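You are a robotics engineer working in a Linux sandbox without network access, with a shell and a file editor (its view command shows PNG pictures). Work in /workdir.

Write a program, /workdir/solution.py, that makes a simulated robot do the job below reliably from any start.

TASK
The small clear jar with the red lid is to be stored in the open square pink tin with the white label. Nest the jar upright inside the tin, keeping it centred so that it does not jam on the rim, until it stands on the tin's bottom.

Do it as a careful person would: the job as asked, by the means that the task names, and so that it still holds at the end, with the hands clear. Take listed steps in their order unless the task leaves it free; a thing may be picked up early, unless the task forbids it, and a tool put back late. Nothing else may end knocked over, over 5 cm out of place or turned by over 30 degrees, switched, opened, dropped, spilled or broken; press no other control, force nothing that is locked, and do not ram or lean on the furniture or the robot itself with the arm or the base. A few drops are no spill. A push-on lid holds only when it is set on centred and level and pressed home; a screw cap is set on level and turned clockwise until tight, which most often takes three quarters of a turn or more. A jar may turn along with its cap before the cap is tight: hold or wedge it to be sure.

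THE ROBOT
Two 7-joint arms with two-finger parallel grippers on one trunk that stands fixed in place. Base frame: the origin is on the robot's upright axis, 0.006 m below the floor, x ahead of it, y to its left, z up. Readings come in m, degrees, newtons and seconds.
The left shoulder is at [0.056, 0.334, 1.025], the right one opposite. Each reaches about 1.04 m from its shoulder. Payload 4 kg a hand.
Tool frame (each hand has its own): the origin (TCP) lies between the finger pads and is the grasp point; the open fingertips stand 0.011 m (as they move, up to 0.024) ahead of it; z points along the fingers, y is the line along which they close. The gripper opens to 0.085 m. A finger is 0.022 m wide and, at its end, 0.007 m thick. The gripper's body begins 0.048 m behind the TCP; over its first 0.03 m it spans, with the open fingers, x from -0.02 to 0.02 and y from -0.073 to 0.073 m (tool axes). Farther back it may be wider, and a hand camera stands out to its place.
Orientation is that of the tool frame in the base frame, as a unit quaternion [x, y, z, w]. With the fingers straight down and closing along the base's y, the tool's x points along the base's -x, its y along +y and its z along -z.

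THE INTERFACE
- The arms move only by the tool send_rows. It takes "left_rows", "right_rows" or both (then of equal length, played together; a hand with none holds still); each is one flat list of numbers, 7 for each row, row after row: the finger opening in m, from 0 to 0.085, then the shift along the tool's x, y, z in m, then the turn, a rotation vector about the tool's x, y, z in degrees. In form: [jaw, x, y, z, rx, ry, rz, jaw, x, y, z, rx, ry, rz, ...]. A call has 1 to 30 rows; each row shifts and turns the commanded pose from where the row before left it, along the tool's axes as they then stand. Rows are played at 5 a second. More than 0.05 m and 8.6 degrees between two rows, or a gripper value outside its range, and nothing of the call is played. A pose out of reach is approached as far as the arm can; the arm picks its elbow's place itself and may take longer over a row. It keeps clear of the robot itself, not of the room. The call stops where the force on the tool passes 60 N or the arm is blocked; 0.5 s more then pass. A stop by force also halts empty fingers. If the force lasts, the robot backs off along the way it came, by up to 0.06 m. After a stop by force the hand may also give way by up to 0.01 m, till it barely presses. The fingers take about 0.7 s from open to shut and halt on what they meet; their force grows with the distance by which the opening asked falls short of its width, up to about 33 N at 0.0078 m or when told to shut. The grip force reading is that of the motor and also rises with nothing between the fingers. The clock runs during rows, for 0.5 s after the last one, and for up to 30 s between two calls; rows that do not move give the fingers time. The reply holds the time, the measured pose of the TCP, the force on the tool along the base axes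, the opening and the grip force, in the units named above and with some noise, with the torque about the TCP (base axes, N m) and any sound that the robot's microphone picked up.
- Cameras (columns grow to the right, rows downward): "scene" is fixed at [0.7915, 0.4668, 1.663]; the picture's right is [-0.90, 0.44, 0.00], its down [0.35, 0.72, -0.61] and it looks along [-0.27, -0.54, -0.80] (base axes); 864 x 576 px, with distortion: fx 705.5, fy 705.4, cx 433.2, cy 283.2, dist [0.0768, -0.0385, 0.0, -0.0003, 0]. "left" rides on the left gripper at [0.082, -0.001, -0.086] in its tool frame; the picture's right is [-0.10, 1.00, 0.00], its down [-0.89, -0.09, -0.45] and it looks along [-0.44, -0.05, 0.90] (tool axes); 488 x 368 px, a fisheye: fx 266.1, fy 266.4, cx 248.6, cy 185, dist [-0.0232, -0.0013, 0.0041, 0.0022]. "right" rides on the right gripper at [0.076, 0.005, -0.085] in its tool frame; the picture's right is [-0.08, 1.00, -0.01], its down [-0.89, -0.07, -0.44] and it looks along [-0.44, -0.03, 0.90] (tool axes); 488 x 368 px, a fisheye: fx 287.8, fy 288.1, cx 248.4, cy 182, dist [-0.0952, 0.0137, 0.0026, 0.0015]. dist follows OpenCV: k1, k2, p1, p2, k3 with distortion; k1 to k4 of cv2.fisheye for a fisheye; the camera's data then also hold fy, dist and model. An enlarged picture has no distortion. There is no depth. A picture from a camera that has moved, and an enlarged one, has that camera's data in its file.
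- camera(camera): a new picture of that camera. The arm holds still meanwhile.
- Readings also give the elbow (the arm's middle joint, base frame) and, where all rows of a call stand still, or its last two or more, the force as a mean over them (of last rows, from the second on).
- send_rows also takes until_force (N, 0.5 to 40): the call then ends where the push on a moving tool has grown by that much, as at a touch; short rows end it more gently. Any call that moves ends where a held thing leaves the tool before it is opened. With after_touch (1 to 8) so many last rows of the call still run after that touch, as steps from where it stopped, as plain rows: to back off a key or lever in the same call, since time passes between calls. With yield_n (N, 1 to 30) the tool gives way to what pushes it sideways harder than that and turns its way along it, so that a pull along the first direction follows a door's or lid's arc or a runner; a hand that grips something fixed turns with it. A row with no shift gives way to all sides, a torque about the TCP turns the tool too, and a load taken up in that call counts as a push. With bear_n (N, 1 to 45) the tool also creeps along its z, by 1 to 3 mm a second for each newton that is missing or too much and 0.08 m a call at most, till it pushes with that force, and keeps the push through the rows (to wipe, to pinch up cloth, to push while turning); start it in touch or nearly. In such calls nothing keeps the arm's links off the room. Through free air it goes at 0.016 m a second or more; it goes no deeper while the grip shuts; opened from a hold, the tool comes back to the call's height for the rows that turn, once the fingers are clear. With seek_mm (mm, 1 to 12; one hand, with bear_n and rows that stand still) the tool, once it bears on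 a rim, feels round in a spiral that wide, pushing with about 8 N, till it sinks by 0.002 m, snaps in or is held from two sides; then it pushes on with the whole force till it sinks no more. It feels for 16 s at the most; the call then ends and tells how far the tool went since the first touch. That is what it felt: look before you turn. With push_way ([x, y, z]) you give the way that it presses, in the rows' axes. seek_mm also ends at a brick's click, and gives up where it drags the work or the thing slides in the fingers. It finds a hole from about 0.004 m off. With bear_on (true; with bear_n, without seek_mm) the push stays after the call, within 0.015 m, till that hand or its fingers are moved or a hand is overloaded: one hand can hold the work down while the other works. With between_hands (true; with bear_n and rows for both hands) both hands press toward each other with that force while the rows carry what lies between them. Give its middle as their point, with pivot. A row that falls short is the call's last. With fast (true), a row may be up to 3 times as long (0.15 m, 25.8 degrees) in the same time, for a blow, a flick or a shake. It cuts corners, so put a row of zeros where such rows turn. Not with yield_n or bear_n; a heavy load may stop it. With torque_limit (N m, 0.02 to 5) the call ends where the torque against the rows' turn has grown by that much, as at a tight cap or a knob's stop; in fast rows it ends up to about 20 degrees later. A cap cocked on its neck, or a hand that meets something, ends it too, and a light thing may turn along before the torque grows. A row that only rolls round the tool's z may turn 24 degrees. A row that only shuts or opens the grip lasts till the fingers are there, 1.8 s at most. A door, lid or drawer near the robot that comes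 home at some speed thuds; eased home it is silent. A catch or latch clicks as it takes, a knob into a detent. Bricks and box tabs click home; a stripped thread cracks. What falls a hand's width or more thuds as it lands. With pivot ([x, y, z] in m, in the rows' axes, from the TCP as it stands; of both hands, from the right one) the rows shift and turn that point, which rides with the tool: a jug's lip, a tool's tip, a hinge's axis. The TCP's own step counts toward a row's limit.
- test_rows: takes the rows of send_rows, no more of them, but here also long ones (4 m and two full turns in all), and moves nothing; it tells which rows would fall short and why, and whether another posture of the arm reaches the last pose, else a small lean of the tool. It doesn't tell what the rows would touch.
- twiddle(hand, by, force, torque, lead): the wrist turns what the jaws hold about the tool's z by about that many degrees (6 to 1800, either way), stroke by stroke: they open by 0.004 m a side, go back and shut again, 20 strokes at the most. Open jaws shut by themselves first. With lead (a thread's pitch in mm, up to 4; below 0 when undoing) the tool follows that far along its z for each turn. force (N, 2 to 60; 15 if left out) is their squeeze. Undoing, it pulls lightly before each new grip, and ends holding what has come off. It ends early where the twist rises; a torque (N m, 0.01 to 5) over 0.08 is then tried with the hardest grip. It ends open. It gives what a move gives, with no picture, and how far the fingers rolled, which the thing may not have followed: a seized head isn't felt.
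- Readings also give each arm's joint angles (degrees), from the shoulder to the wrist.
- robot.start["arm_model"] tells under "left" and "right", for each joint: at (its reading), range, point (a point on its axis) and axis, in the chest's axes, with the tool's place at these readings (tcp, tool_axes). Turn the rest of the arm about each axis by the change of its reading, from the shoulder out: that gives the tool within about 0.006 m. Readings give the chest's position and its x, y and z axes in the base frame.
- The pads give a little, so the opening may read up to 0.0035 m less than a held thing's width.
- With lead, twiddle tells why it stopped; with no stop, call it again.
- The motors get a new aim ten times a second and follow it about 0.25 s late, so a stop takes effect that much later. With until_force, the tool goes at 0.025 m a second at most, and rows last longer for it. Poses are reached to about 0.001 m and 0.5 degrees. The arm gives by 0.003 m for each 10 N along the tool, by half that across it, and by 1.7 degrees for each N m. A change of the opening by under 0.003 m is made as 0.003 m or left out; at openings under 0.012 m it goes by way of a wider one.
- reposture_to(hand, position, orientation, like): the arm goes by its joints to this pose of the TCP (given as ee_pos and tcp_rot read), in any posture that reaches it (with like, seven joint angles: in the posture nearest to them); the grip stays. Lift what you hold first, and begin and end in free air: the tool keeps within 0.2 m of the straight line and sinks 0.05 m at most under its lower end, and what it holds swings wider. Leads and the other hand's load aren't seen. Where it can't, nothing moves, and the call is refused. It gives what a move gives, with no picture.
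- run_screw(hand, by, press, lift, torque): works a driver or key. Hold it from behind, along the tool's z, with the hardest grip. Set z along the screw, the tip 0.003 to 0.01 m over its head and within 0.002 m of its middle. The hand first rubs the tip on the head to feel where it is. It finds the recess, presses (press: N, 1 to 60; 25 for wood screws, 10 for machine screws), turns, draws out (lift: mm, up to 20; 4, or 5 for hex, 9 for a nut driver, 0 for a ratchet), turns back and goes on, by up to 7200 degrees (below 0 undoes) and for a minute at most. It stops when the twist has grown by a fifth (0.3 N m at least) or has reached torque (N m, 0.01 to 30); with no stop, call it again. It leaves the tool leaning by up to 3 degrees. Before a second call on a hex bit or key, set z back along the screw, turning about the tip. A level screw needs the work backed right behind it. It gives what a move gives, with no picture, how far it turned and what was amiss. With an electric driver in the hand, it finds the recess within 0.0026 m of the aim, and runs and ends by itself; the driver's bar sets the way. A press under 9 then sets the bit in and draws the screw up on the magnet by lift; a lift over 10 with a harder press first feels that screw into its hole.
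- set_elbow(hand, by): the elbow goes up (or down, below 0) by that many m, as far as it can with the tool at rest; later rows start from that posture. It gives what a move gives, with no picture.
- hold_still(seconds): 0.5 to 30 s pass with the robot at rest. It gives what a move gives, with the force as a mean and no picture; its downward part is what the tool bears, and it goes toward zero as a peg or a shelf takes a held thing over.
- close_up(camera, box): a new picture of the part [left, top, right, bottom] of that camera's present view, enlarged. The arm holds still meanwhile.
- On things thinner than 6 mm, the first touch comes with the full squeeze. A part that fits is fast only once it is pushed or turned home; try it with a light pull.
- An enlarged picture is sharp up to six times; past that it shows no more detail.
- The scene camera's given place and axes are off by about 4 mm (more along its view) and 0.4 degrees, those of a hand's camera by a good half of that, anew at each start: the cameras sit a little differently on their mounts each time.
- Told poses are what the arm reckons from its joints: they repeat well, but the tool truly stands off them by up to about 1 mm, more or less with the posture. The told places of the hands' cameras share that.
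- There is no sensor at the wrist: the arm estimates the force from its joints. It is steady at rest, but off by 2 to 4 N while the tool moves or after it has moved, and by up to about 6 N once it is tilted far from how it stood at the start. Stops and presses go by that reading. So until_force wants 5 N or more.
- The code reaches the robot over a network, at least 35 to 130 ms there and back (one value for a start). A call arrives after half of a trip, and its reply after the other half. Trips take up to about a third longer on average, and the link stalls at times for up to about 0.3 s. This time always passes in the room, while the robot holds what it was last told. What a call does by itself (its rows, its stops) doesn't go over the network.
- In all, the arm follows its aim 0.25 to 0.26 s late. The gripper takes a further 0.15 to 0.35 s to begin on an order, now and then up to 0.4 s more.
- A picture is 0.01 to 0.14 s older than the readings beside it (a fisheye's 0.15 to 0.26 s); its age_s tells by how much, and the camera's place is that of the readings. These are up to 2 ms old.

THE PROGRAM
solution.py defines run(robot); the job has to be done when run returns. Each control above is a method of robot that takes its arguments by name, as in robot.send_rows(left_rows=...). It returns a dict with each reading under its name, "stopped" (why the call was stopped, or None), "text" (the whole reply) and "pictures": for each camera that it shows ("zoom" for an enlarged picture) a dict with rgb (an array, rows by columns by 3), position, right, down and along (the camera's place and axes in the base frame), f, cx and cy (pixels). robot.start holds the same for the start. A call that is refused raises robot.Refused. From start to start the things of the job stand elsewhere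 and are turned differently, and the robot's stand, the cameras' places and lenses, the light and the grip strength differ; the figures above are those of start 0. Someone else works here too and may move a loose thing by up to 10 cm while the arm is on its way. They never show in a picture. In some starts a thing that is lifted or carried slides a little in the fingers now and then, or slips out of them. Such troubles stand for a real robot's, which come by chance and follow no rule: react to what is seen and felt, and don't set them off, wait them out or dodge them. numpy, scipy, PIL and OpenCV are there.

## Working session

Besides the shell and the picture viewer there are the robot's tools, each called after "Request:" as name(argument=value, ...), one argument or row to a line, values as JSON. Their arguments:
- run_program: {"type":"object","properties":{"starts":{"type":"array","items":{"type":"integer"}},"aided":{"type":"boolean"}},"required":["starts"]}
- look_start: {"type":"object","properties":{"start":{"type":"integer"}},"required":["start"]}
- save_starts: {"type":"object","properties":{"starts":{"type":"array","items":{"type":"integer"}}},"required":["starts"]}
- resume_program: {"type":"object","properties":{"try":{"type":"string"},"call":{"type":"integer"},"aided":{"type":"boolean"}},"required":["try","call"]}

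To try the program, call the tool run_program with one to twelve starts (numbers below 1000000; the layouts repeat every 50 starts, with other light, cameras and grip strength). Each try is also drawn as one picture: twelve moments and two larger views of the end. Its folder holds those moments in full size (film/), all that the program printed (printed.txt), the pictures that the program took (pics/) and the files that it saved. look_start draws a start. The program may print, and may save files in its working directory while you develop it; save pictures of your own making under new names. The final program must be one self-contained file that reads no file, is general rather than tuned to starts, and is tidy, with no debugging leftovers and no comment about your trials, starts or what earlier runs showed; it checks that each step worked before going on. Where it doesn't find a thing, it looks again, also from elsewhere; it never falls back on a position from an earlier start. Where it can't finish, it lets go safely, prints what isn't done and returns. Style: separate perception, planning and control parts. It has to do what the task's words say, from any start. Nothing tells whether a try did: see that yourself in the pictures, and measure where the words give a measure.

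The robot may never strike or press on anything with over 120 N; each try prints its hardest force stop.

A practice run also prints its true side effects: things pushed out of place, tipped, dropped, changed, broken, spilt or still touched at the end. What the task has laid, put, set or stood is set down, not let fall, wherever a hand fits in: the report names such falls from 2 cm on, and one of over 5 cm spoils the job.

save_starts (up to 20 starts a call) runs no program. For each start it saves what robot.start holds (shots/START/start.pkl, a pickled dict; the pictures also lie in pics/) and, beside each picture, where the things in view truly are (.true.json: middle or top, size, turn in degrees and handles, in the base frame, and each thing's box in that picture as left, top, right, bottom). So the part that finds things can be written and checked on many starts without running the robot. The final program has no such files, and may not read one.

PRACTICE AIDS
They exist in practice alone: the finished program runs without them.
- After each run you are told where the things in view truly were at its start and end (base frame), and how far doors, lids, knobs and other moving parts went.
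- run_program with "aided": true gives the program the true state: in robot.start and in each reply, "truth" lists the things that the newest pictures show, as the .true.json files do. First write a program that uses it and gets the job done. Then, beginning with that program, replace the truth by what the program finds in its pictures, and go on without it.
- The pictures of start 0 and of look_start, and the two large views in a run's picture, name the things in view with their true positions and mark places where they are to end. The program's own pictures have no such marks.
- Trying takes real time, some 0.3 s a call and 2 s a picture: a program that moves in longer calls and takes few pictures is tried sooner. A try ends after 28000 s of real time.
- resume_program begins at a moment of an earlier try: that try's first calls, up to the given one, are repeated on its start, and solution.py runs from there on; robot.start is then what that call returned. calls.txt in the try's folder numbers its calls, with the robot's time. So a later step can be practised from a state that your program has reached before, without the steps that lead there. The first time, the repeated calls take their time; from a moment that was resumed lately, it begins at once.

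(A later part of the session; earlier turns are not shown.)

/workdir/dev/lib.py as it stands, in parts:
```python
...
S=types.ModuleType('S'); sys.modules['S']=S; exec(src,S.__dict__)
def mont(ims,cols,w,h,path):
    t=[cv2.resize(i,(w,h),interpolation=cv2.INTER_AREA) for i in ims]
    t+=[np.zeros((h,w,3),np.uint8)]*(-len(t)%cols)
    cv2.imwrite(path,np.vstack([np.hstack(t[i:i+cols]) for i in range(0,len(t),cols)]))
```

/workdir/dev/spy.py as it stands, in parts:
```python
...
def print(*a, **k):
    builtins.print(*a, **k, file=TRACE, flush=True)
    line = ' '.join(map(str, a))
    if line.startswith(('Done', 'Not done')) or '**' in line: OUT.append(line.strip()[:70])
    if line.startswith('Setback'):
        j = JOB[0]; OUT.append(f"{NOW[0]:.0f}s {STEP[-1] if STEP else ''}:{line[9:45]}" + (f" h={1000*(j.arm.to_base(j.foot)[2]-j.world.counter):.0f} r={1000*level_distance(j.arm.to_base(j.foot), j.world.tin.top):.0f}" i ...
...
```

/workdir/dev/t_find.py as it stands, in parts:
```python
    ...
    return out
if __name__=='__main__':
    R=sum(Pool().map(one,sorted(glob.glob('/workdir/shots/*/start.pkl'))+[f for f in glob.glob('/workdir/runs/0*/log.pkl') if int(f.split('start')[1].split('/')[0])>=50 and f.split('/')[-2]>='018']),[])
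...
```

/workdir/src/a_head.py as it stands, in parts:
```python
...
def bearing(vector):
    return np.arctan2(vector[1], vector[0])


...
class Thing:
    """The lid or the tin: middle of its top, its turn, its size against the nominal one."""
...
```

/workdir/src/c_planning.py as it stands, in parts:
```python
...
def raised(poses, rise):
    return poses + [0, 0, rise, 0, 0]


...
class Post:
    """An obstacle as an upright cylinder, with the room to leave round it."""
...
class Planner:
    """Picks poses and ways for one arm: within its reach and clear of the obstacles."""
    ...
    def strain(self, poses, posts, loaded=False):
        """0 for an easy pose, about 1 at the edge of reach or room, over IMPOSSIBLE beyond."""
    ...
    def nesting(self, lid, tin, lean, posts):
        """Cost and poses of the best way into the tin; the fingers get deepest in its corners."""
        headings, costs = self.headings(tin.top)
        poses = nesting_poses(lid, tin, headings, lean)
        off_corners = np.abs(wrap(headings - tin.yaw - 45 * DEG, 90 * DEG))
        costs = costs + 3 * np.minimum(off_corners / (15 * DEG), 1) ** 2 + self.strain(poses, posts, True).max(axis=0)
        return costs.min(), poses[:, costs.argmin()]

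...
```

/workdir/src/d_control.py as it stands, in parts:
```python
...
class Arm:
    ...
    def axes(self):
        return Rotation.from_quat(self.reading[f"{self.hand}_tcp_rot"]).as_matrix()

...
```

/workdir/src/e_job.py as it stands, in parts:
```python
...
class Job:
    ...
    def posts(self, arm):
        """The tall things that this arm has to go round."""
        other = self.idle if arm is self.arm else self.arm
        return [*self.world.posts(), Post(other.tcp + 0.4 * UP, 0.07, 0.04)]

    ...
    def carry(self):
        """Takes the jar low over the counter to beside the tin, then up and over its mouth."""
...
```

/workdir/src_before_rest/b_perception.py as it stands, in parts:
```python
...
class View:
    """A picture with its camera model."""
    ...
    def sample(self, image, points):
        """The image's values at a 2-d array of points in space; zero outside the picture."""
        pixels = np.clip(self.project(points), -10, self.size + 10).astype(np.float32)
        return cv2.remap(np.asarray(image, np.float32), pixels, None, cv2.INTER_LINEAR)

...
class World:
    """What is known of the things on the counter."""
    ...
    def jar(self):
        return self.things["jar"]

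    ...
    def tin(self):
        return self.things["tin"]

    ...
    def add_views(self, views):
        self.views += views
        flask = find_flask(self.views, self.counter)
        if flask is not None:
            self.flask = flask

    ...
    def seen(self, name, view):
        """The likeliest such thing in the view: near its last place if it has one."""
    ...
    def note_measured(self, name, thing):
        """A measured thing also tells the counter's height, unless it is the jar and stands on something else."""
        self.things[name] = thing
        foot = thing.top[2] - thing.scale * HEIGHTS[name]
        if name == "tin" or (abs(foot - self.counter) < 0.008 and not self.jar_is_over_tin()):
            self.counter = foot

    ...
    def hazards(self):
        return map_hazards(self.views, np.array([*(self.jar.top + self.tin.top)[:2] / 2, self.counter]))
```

```bash
cd /workdir && head -32 runs/022_start5/trace.txt | cut -c1-260; echo; grep -n -A22 "release" runs/022_start7/trace.txt | cut -c1-220; ls runs/022_start5/*.png; ls runs/022_start7/pics | sed -n '30,70p' | tr '\n' ' '
```

```text
t=2.6 survey jar err [-15.8  10.2  -2. ] s=1.0000 tilt 0 tin err [-14.    7.5  -2. ] s=1.0000 yaw 1.0 flask [49.8 14.4] [0.506, 0.147, 1.034]
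t=12.5 untwist right [ 39.6  12.8   0.1  66.1   0.  101.1 140.4] 180
t=12.5 choose_arm right lean 24 park 55
t=18.5 fit tin err [-0.9  0.2 -0.4] s=1.0000 yaw -0.1
t=21.8 fit tin err [-0.7  0.3 -0. ] s=1.0000 yaw -0.1
t=21.8 measure tin err [-0.8  0.2  0.3] s=0.9981 yaw -0.1 cam 0.73 [-0.8  1.7  1.4]
t=27.1 fit jar err [-0.9 -0.  -0. ] s=1.0000 tilt 0
   ** t=29.5 trim jar moved [-57.  30.   0.] since t=27.1
   ** t=30.6 trim jar moved [-13.   6.   0.] since t=29.5
t=34.5 fit jar err [-0.5 -0.4  0.5] s=1.0000 tilt 0
t=37.9 fit jar err [-1.1 -0.5 -0.4] s=1.0000 tilt 0
t=41.2 fit jar err [-0.7 -0.6  0.1] s=1.0000 tilt 0
t=41.2 measure jar err [-0.8 -0.6  0.3] s=0.9981 tilt 0 cam 0.73 [-0.8  1.7  1.4]
t=45.9 fit jar err [-0.5 -0.4  0.5] s=0.9981 tilt 0
t=45.9 lid_in_hand off [0.6 1.2 0. ] lean 24 o=0.0851 g=0.1 q=[54.7, 39.5, -17.5, 85.6, 19.7, 33.3, -14.4]
t=48.6 grasp 
   ** t=53.3 vacuum flask moved [15. 10.  1.] since t=50.7
   ** t=53.3 flask cup moved [15. 10.  0.] since t=50.7
   t=53.3 F=[0.8, -0.2, 1.1] o=0.0168 stopped in row 10 (right hand): the held thing left the tool
Setback: the jar is not in the fingers.
t=58.5 release 
t=62.7 survey jar err [-46.2  42.6  14.3] s=0.9981 tilt 90 tin err [-13.3   5.7   0.3] s=0.9981 yaw 1.0 flask [51.4 16. ] [0.522, 0.158, 1.034]
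t=68.1 untwist left [-17.2  -3.4  35.   81.7   2.  101.   -2.2] 55
t=68.1 choose_arm left lean 24 park -55
t=73.9 fit tin err [-2.2 -1.   1.1] s=0.9981 yaw -0.4
t=77.2 fit tin err [-1.7 -0.6  0.6] s=0.9981 yaw -0.5
t=77.2 measure tin err [-1.8 -0.8  0.1] s=1.0011 yaw -0.5 cam 0.72 [ 0.2  0.7 -4.4]
Setback: the jar is not where it seemed to be.
t=85.1 survey jar err [ 145.2 -251.6   43.9] s=1.0000 tilt 90 tin err [-12.8   6.2   0.1] s=1.0011 yaw 1.0 flask [51.4 15.2] [0.522, 0.158, 1.034]
t=90.0 untwist right [-29.3  -2.6  24.3  81.7   0.9 100.7  -1.2] -55
t=90.0 choose_arm right lean 24 park 55
t=95.2 fit tin err [-1.1  0.2 -0.8] s=1.0011 yaw -0.1

58:t=133.0 release 
59-t=136.7 fit FAILED
60-t=140.0 fit FAILED
61-t=144.0 fit FAILED
62-t=147.2 fit FAILED
63-Setback: the jar is not where it seemed to be.
64-t=153.3 survey jar err [ 4.4 -1.1 -3.3] s=1.0000 tilt 0 tin err [-4.5  2.5 -1.3] s=1.0043 yaw -5.6 flask [85.  21.6] [0.846, 0.204, 1.034]
65-t=156.3 fit FAILED
66-t=159.1 fit FAILED
67-t=162.0 fit FAILED
68-t=164.8 fit FAILED
69-Setback: the jar is not where it seemed to be.
70-t=171.0 untwist left [ 44.   31.6  32.2  88.  -44.   13.5  30. ] -15
71-t=179.6 untwist left [ 72.7 -26.8  30.6 110.   31.9  62.3 -32.9] -15
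72-t=186.0 untwist left [ 64.4  -7.9  50.  124.4  47.5   9.5 -44.6] -10
73-      re-aim, tracking error [ 0.9 -0.6  2.2] q=[ 40.7  -2.9   5.9  81.7   0.6 101.2   0.4]
74-t=201.2 untwist left [ 40.7  -2.9   5.9  81.7   0.6 101.2   0.4] -35
75-Setback: no upright jar is to be seen.
76-t=212.4 untwist left [ 45.2 -11.5   1.6 124.6  -3.3  15.8   3.9] -45
77-t=219.2 untwist left [ 27.3 -19.8   8.5 109.8   5.3  53.9  -4.9] -15
78-t=225.5 untwist left [ 25.2  -4.2  15.2 123.9   3.8   6.5  -2.8] -10
79-t=232.4 untwist left [ 31.1   8.3  -3.2 110.6  -6.8   7.5   7.5] -35
80-Setback: no upright jar is to be seen.
runs/022_start5/film.png
runs/022_start5/map0048.png
031_zoom.png 035_left.json 035_left.png 036_zoom.json 036_zoom.png 039_left.json 039_left.png 040_zoom.json 040_zoom.png 045_left.json 045_left.png 046_zoom.json 046_zoom.png 050_scene.json 050_scene.png 053_scene.json 053_scene.png 055_left.json 055_left.png 056_zoom.json 056_zoom.png 059_scene.json 059_scene.png 061_left.json 061_left.png 062_zoom.json 062_zoom.png 067_left.json 067_left.png 069_left.json 069_left.png 070_zoom.json 070_zoom.png 075_left.json 075_left.png 077_left.json 077_left.png 078_zoom.json 078_zoom.png 083_left.json 083_left.png 
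```

View /workdir/runs/022_start5/film.png

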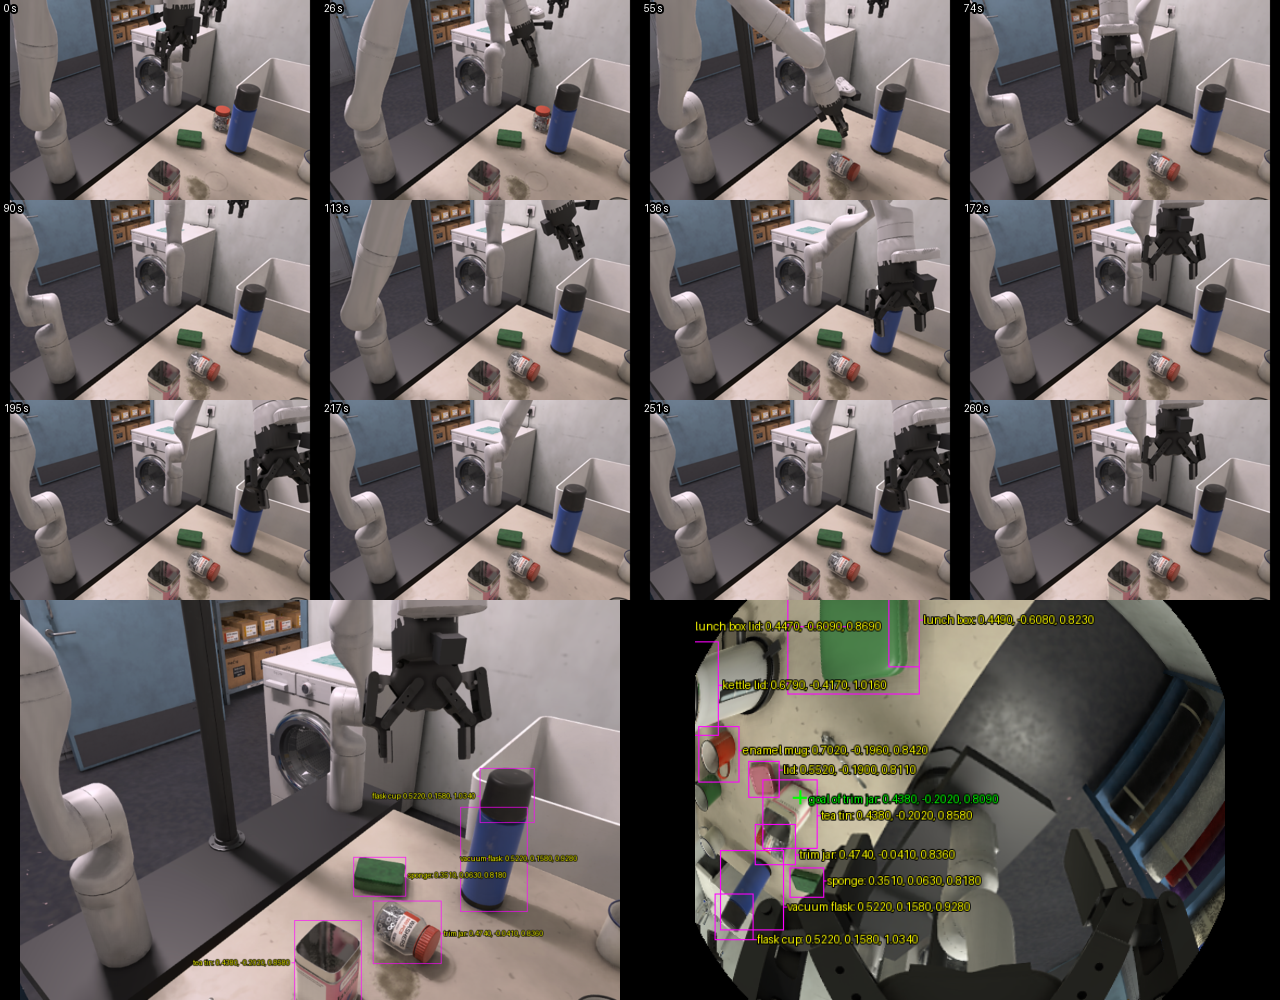

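```bash
cd /workdir && cat dev/lib.py | head -40; sed -n '40,56p' runs/022_start5/calls.txt | cut -c1-250; python3 -c "
import cv2
im=cv2.imread('runs/022_start5/map0048.png'); cv2.imwrite('/tmp/m.png', cv2.resize(im,None,fx=3,fy=3))"; ls runs/022_start7/pics | grep zoom.png | tr '\n' ' '
```

```text
import pickle,glob,sys,numpy as np,types,cv2
np.set_printoptions(precision=1,suppress=True,linewidth=200)
src=''.join(open(f'/workdir/src/{f}.py').read() for f in 'a_head b_perception c_planning d_control e_job'.split())
S=types.ModuleType('S'); sys.modules['S']=S; exec(src,S.__dict__)
def mont(ims,cols,w,h,path):
    t=[cv2.resize(i,(w,h),interpolation=cv2.INTER_AREA) for i in ims]
    t+=[np.zeros((h,w,3),np.uint8)]*(-len(t)%cols)
    cv2.imwrite(path,np.vstack([np.hstack(t[i:i+cols]) for i in range(0,len(t),cols)]))
40 46.0 s close_up
41 46.8 s send_rows
42 48.6 s send_rows
43 49.1 s camera
44 50.7 s send_rows
45 53.3 s send_rows
46 54.9 s send_rows
47 56.6 s send_rows
48 58.5 s send_rows
49 59.3 s send_rows
50 60.5 s send_rows
51 60.5 s camera
52 61.6 s hold_still
53 61.6 s camera
54 62.7 s hold_still
55 62.8 s camera
56 68.1 s send_rows
013_zoom.png 022_zoom.png 026_zoom.png 031_zoom.png 036_zoom.png 040_zoom.png 046_zoom.png 056_zoom.png 062_zoom.png 070_zoom.png 078_zoom.png 086_zoom.png 094_zoom.png 102_zoom.png 110_zoom.png 118_zoom.png 126_zoom.png 145_zoom.png 149_zoom.png 154_zoom.png 158_zoom.png 170_zoom.png 175_zoom.png 179_zoom.png 183_zoom.png 
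```

View /tmp/m.png

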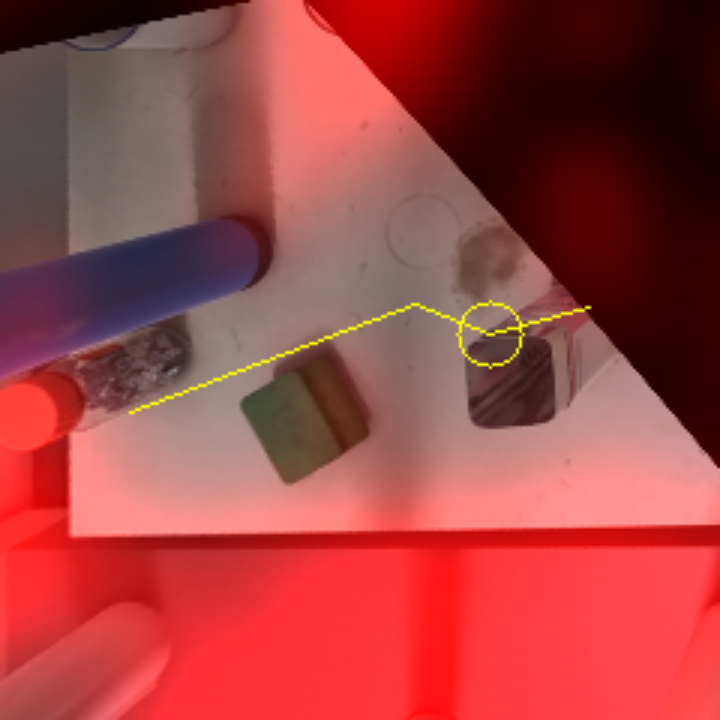

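```bash
cd /workdir/dev && python3 -c "
from lib import *
mont([cv2.imread(f'../runs/022_start7/pics/{n}_zoom.png') for n in (145,149,170)]+[cv2.imread('../runs/022_start7/pics/144_left.png')],4,360,330,'/tmp/a.png')
ims=[];seen=set()
for d in sorted(glob.glob('../runs/0*_start*'))[::-1]:
    m=sorted(glob.glob(d+'/map*.png')); k=int(d.split('start')[1])%50
    if m and k not in seen:
        seen.add(k); im=cv2.imread(m[0]); cv2.putText(im,str(k),(4,16),0,.5,(255,255,255)); ims.append((k,im))
mont([i for k,i in sorted(ims,key=lambda e:e[0])],6,240,240,'/tmp/m.png'); print(len(ims))
"
```

```text
29
```

View /tmp/a.png

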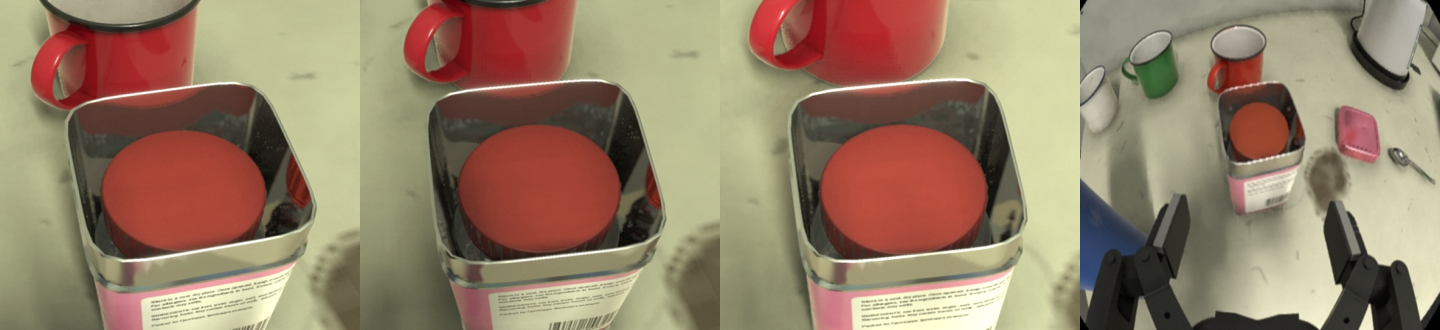

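View /tmp/m.png

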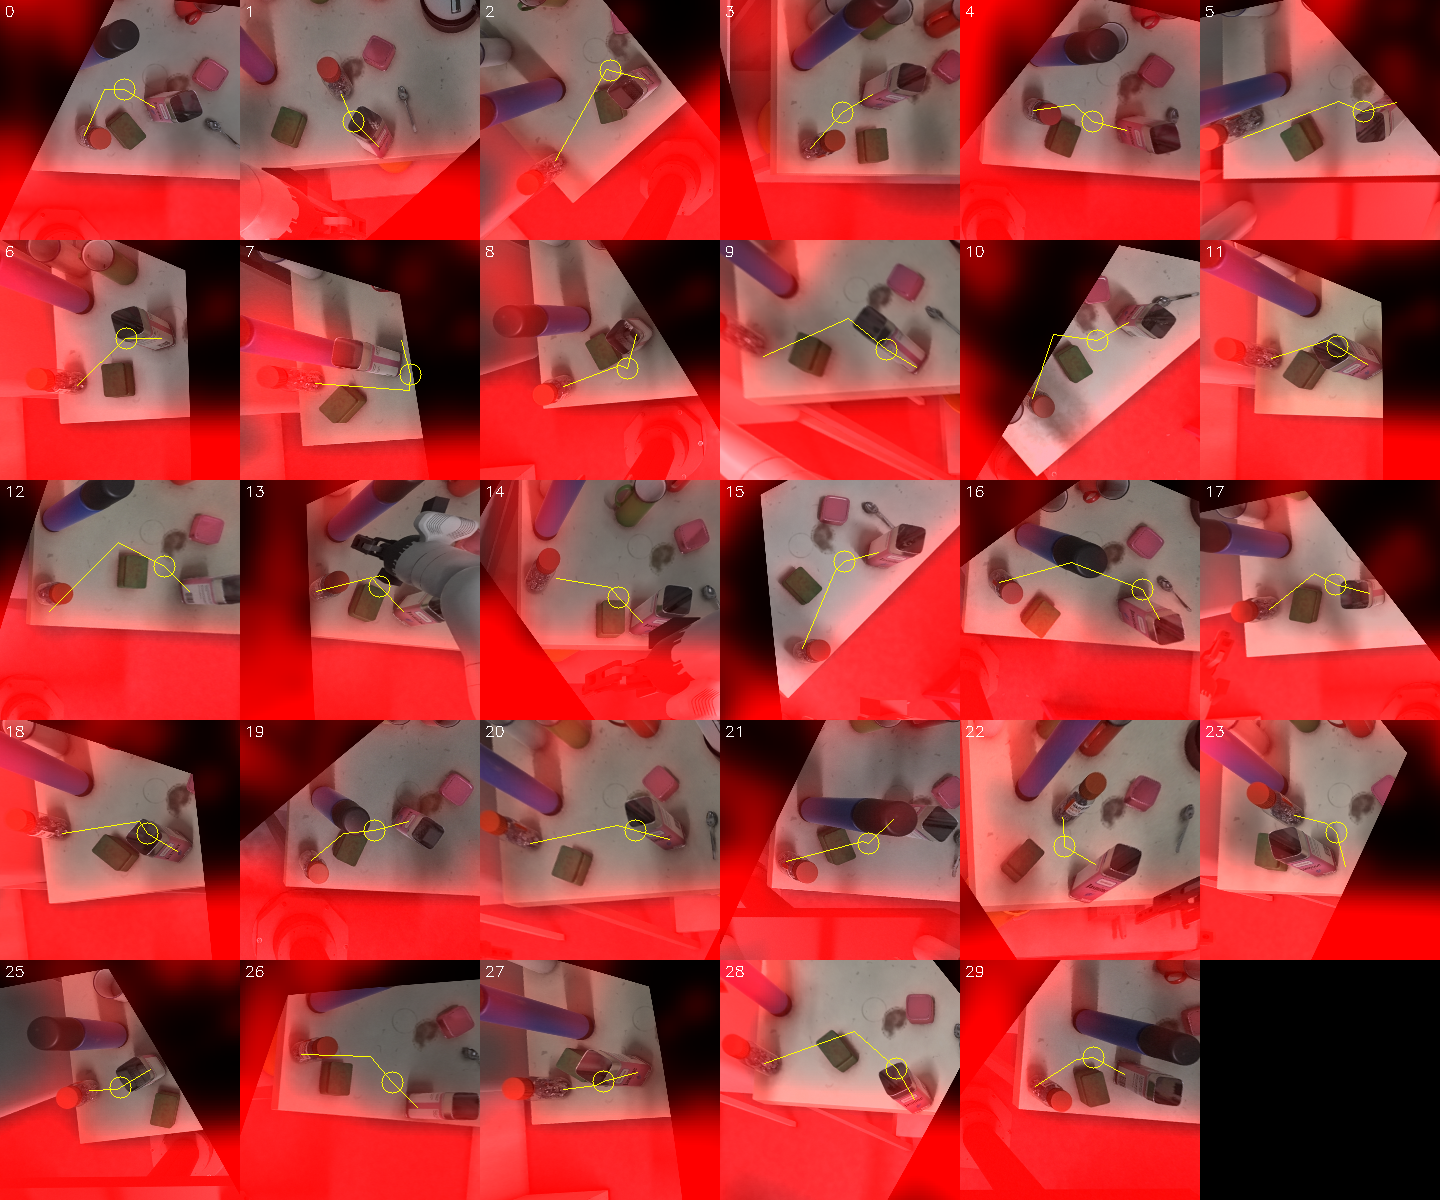

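```bash
cd /workdir/dev && ls ../shots | tr '\n' ' '; cat > carryset.py <<'EOF'
from lib import *
import os
out=[];seen=set()
for d in sorted(glob.glob('../runs/0*_start*'))[::-1]:
    n=int(d.split('start')[1])
    if not os.path.exists(d+'/log.pkl') or int(d.split('/')[-1][:3])<13: continue
    try: L=pickle.load(open(d+'/log.pkl','rb'))
    except Exception: continue
    if not L or len(L[0])!=5 or 'sponge' not in L[-1][4]: continue
    pics=[]
    for name,k,rep,st,K in L:
        h=[h for h in ('left','right') if st[h+'_opening']<0.07]
        if h: break
        if name=='camera': pics.append((k['camera'],rep['pictures'][k['camera']]))
    else: continue
    h=h[0]
    views=[p for i,(c,p) in enumerate(pics[:-1]) if c!='scene' or i==0]
    K=dict(K)
    for e in L:
        for a,b in e[4].items(): K.setdefault(a,b)
    key=(n,)+tuple(np.round(K['trim jar']['centre'][:2]+K['tea tin']['centre'][:2],2))
    if key in seen: continue
    seen.add(key)
    out.append(dict(d=d,n=n,hand=h,views=views,st=st,K=K))
pickle.dump(out,open('carries.pkl','wb')); print(len(out), sorted(o['n'] for o in out)); print(out[0]['K']['sponge'], out[0]['K']['lid'], list(out[0]['K']))
EOF
python3 carryset.py
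```

```text
0 1 10 11 12 13 14 15 16 17 18 19 2 20 21 22 23 24 25 26 27 28 29 3 4 5 6 7 8 9 52 [0, 1, 2, 2, 3, 3, 4, 5, 5, 6, 6, 7, 7, 8, 9, 10, 10, 10, 11, 12, 12, 13, 14, 15, 16, 17, 17, 17, 17, 18, 19, 19, 21, 22, 23, 23, 25, 25, 26, 27, 28, 28, 29, 53, 55, 56, 68, 69, 70, 71, 77, 78]
{'name': 'sponge', 'centre': [0.7, 0.183, 0.818], 'corners': [[0.688, 0.236, 0.805], [0.647, 0.192, 0.805], [0.711, 0.131, 0.819], [0.753, 0.174, 0.805]], 'top_z': 0.834} {'name': 'lid', 'centre': [0.913, -0.163, 0.811], 'size': [0.082, 0.082, 0.018], 'yaw': -31.0, 'tilt': 0, 'foot_top_z': [0.802, 0.82]} ['trim jar', 'tea tin', 'flask cup', 'vacuum flask', 'sponge', 'enamel mug', 'lid', 'teaspoon', 'kettle lid']
```

```bash
cd /workdir/dev && cat > t_carry.py <<'EOF'
from lib import *
import time
from multiprocessing import Pool
D=pickle.load(open('carries.pkl','rb'))
def top(t): return np.array([*t['centre'][:2], t['foot_top_z'][1]])
def one(o):
    K=o['K']; start=pickle.load(open(f"../shots/{o['n']%50}/start.pkl",'rb'))
    P=S.Planner(start,o['hand']); w=S.World()
    w.note_measured('tin',S.Thing(top(K['tea tin']),K['tea tin']['yaw']*S.DEG)); w.things['jar']=S.Thing(top(K['trim jar']))
    w.add_views([S.View(p) for p in o['views']])
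    ax=S.Rotation.from_quat(o['st'][o['hand']+'_tcp_rot']).as_matrix(); tcp=np.array(o['st'][o['hand']+'_ee_pos'])
    pose=np.array([*tcp,S.bearing(ax[:,0]),np.arcsin(ax[2,0])]); lifted=S.raised(pose,S.CARRY_HEIGHT)
    over=P.nesting(w.jar,w.tin,pose[4],w.posts())[1][0]
    t0=time.process_time(); hz=w.hazards(); way=P.carry(lifted,over,w.tin,w.posts(),hz); dt=time.process_time()-t0
    pts=[lifted,*way,S.raised(way[-1],over[2]-way[-1][2]),over]
    path=np.concatenate([np.linspace(a,b,int(np.linalg.norm((a-b)[:3])/.001)+1) for a,b in zip(pts,pts[1:])])
    poly=(np.array(K['sponge']['corners'])[:,:2]*1000).astype(np.float32)
    dist=np.array([-cv2.pointPolygonTest(poly,(float(p[0]*1000),float(p[1]*1000)),True) for p in path])
    fl=S.Post(np.array([*K['flask cup']['centre'][:2],w.counter+S.FLASK_HEIGHT]),S.FLASK_RADIUS,1.0)
    gap=1000*(1-np.sqrt((P.strain(path,[fl],True)-P.strain(path,[],True)).max()))
    dl=1000*np.linalg.norm(path[:,:2]-K['lid']['centre'][:2],axis=1).min() if 'lid' in K else 999
    c=(w.jar.top+w.tin.top)/2; st=np.arange(-.33,.33,.003); plane=np.stack(np.broadcast_arrays(c[0]-st[20:-20,None],c[1]-st,w.counter),axis=-1)
    stack=np.array([v.sample(v.rgb,plane) for v in w.views]); stack[stack.sum(-1)<1]=np.nan
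    import warnings; warnings.simplefilter('ignore')
    im=np.nan_to_num(np.nanmedian(stack,axis=0))[...,::-1]*.7; im[...,2]+=70*np.minimum(hz(plane),2); im=im.clip(0,255).astype(np.uint8).copy()
    px=lambda p:(int((c[1]-p[1]+.33)/.003),int((c[0]-p[0]+.27)/.003))
    cv2.polylines(im,[np.array([px(p) for p in pts])],False,(0,255,255),1); cv2.circle(im,px(way[-1]),11,(0,255,255))
    cv2.polylines(im,[np.array([px(p) for p in poly/1000])],True,(0,255,0),1); cv2.circle(im,px(fl.top),13,(255,100,0))
    danger=((dist<34)&(dist>-8)).sum()
    cv2.putText(im,f"{o['n']} d{danger} g{gap:.0f}",(4,14),0,.45,(255,255,255))
    return o['n'],danger,len(path),dist.min(),gap,dl,P.strain(path,[],True).max(),dt,im
if __name__=='__main__':
    R=sorted(Pool(8).map(one,D),key=lambda r:r[0]); A=np.array([r[:-1] for r in R])
    print('danger share %.3f'%(A[:,1].sum()/A[:,2].sum()),'mean danger %.0f len %.0f'%(A[:,1].mean(),A[:,2].mean()),'cases',(A[:,1]>0).sum(),'/',len(A),'flask gaps',np.sort(A[:,4])[:6],'lid',np.sort(A[:,5])[:4],'strain',np.sort(A[:,6])[-4:],'time',A[:,7].max())
    mont([r[-1] for r in R],7,220,180,'/tmp/m.png')
EOF
python3 t_carry.py; nproc
```

```text
danger share 0.177 mean danger 77 len 435 cases 32 / 52 flask gaps [11.9 12.9 12.9 21.6 22.2 24.5] lid [114.8 114.8 115.5 126.9] strain [0.4 0.4 0.6 0.9] time 0.42519697300000026
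2
```

View /tmp/m.png

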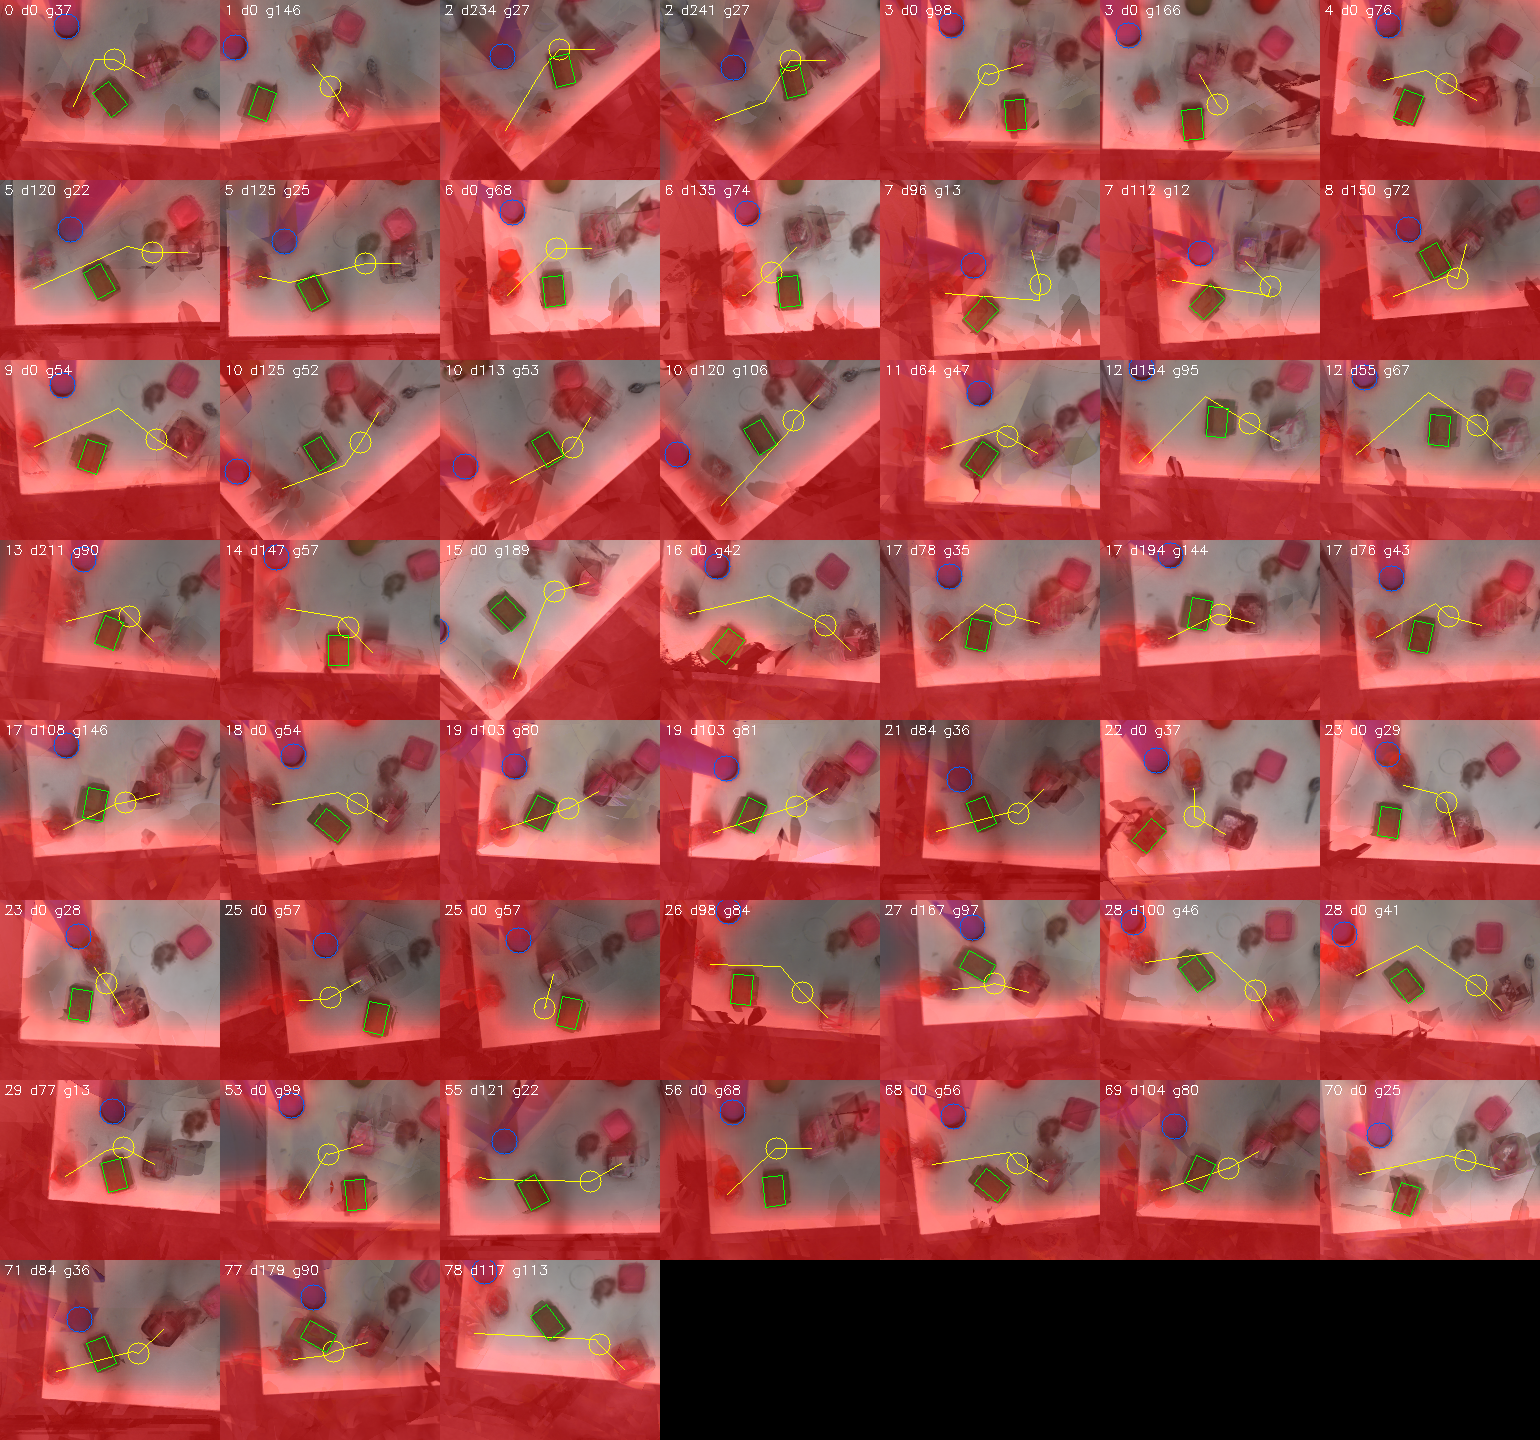

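```bash
cd /workdir/dev && cat > t_map.py <<'EOF'
from lib import *
import warnings; warnings.simplefilter('ignore')
D=sorted(pickle.load(open('carries.pkl','rb')),key=lambda o:o['n'])
def top(t): return np.array([*t['centre'][:2], t['foot_top_z'][1]])
ims=[]
for o in D:
    K=o['K']; c=(top(K['trim jar'])+top(K['tea tin']))/2; z=K['tea tin']['foot_top_z'][0]
    st=np.arange(-.33,.33,.003); plane=np.stack(np.broadcast_arrays(c[0]-st[20:-20,None],c[1]-st,z+.012),axis=-1)
    V=[S.View(p) for p in o['views']]
    rgb=np.array([v.sample(v.rgb,plane) for v in V]); light=rgb.mean(-1); light[light<1]=np.nan
    chroma=np.nanmedian(np.ptp(rgb,axis=-1)/(light+15),axis=0)
    im=cv2.applyColorMap((np.nan_to_num(chroma)*255).clip(0,255).astype(np.uint8),cv2.COLORMAP_TURBO)
    px=lambda p:(int((c[1]-p[1]+.33)/.003),int((c[0]-p[0]+.27)/.003))
    m=cv2.fillPoly(np.zeros(chroma.shape,np.uint8),[np.array([px(p) for p in K['sponge']['corners']])],1)
    cv2.polylines(im,[np.array([px(p) for p in K['sponge']['corners']])],True,(255,255,255),1)
    cv2.putText(im,f"{o['n']} {np.nanpercentile(chroma[m>0],15):.2f}",(4,14),0,.45,(255,255,255)); ims.append(im)
mont(ims,7,220,180,'/tmp/m.png')
EOF
python3 t_map.py
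```

```text
(no output)
```

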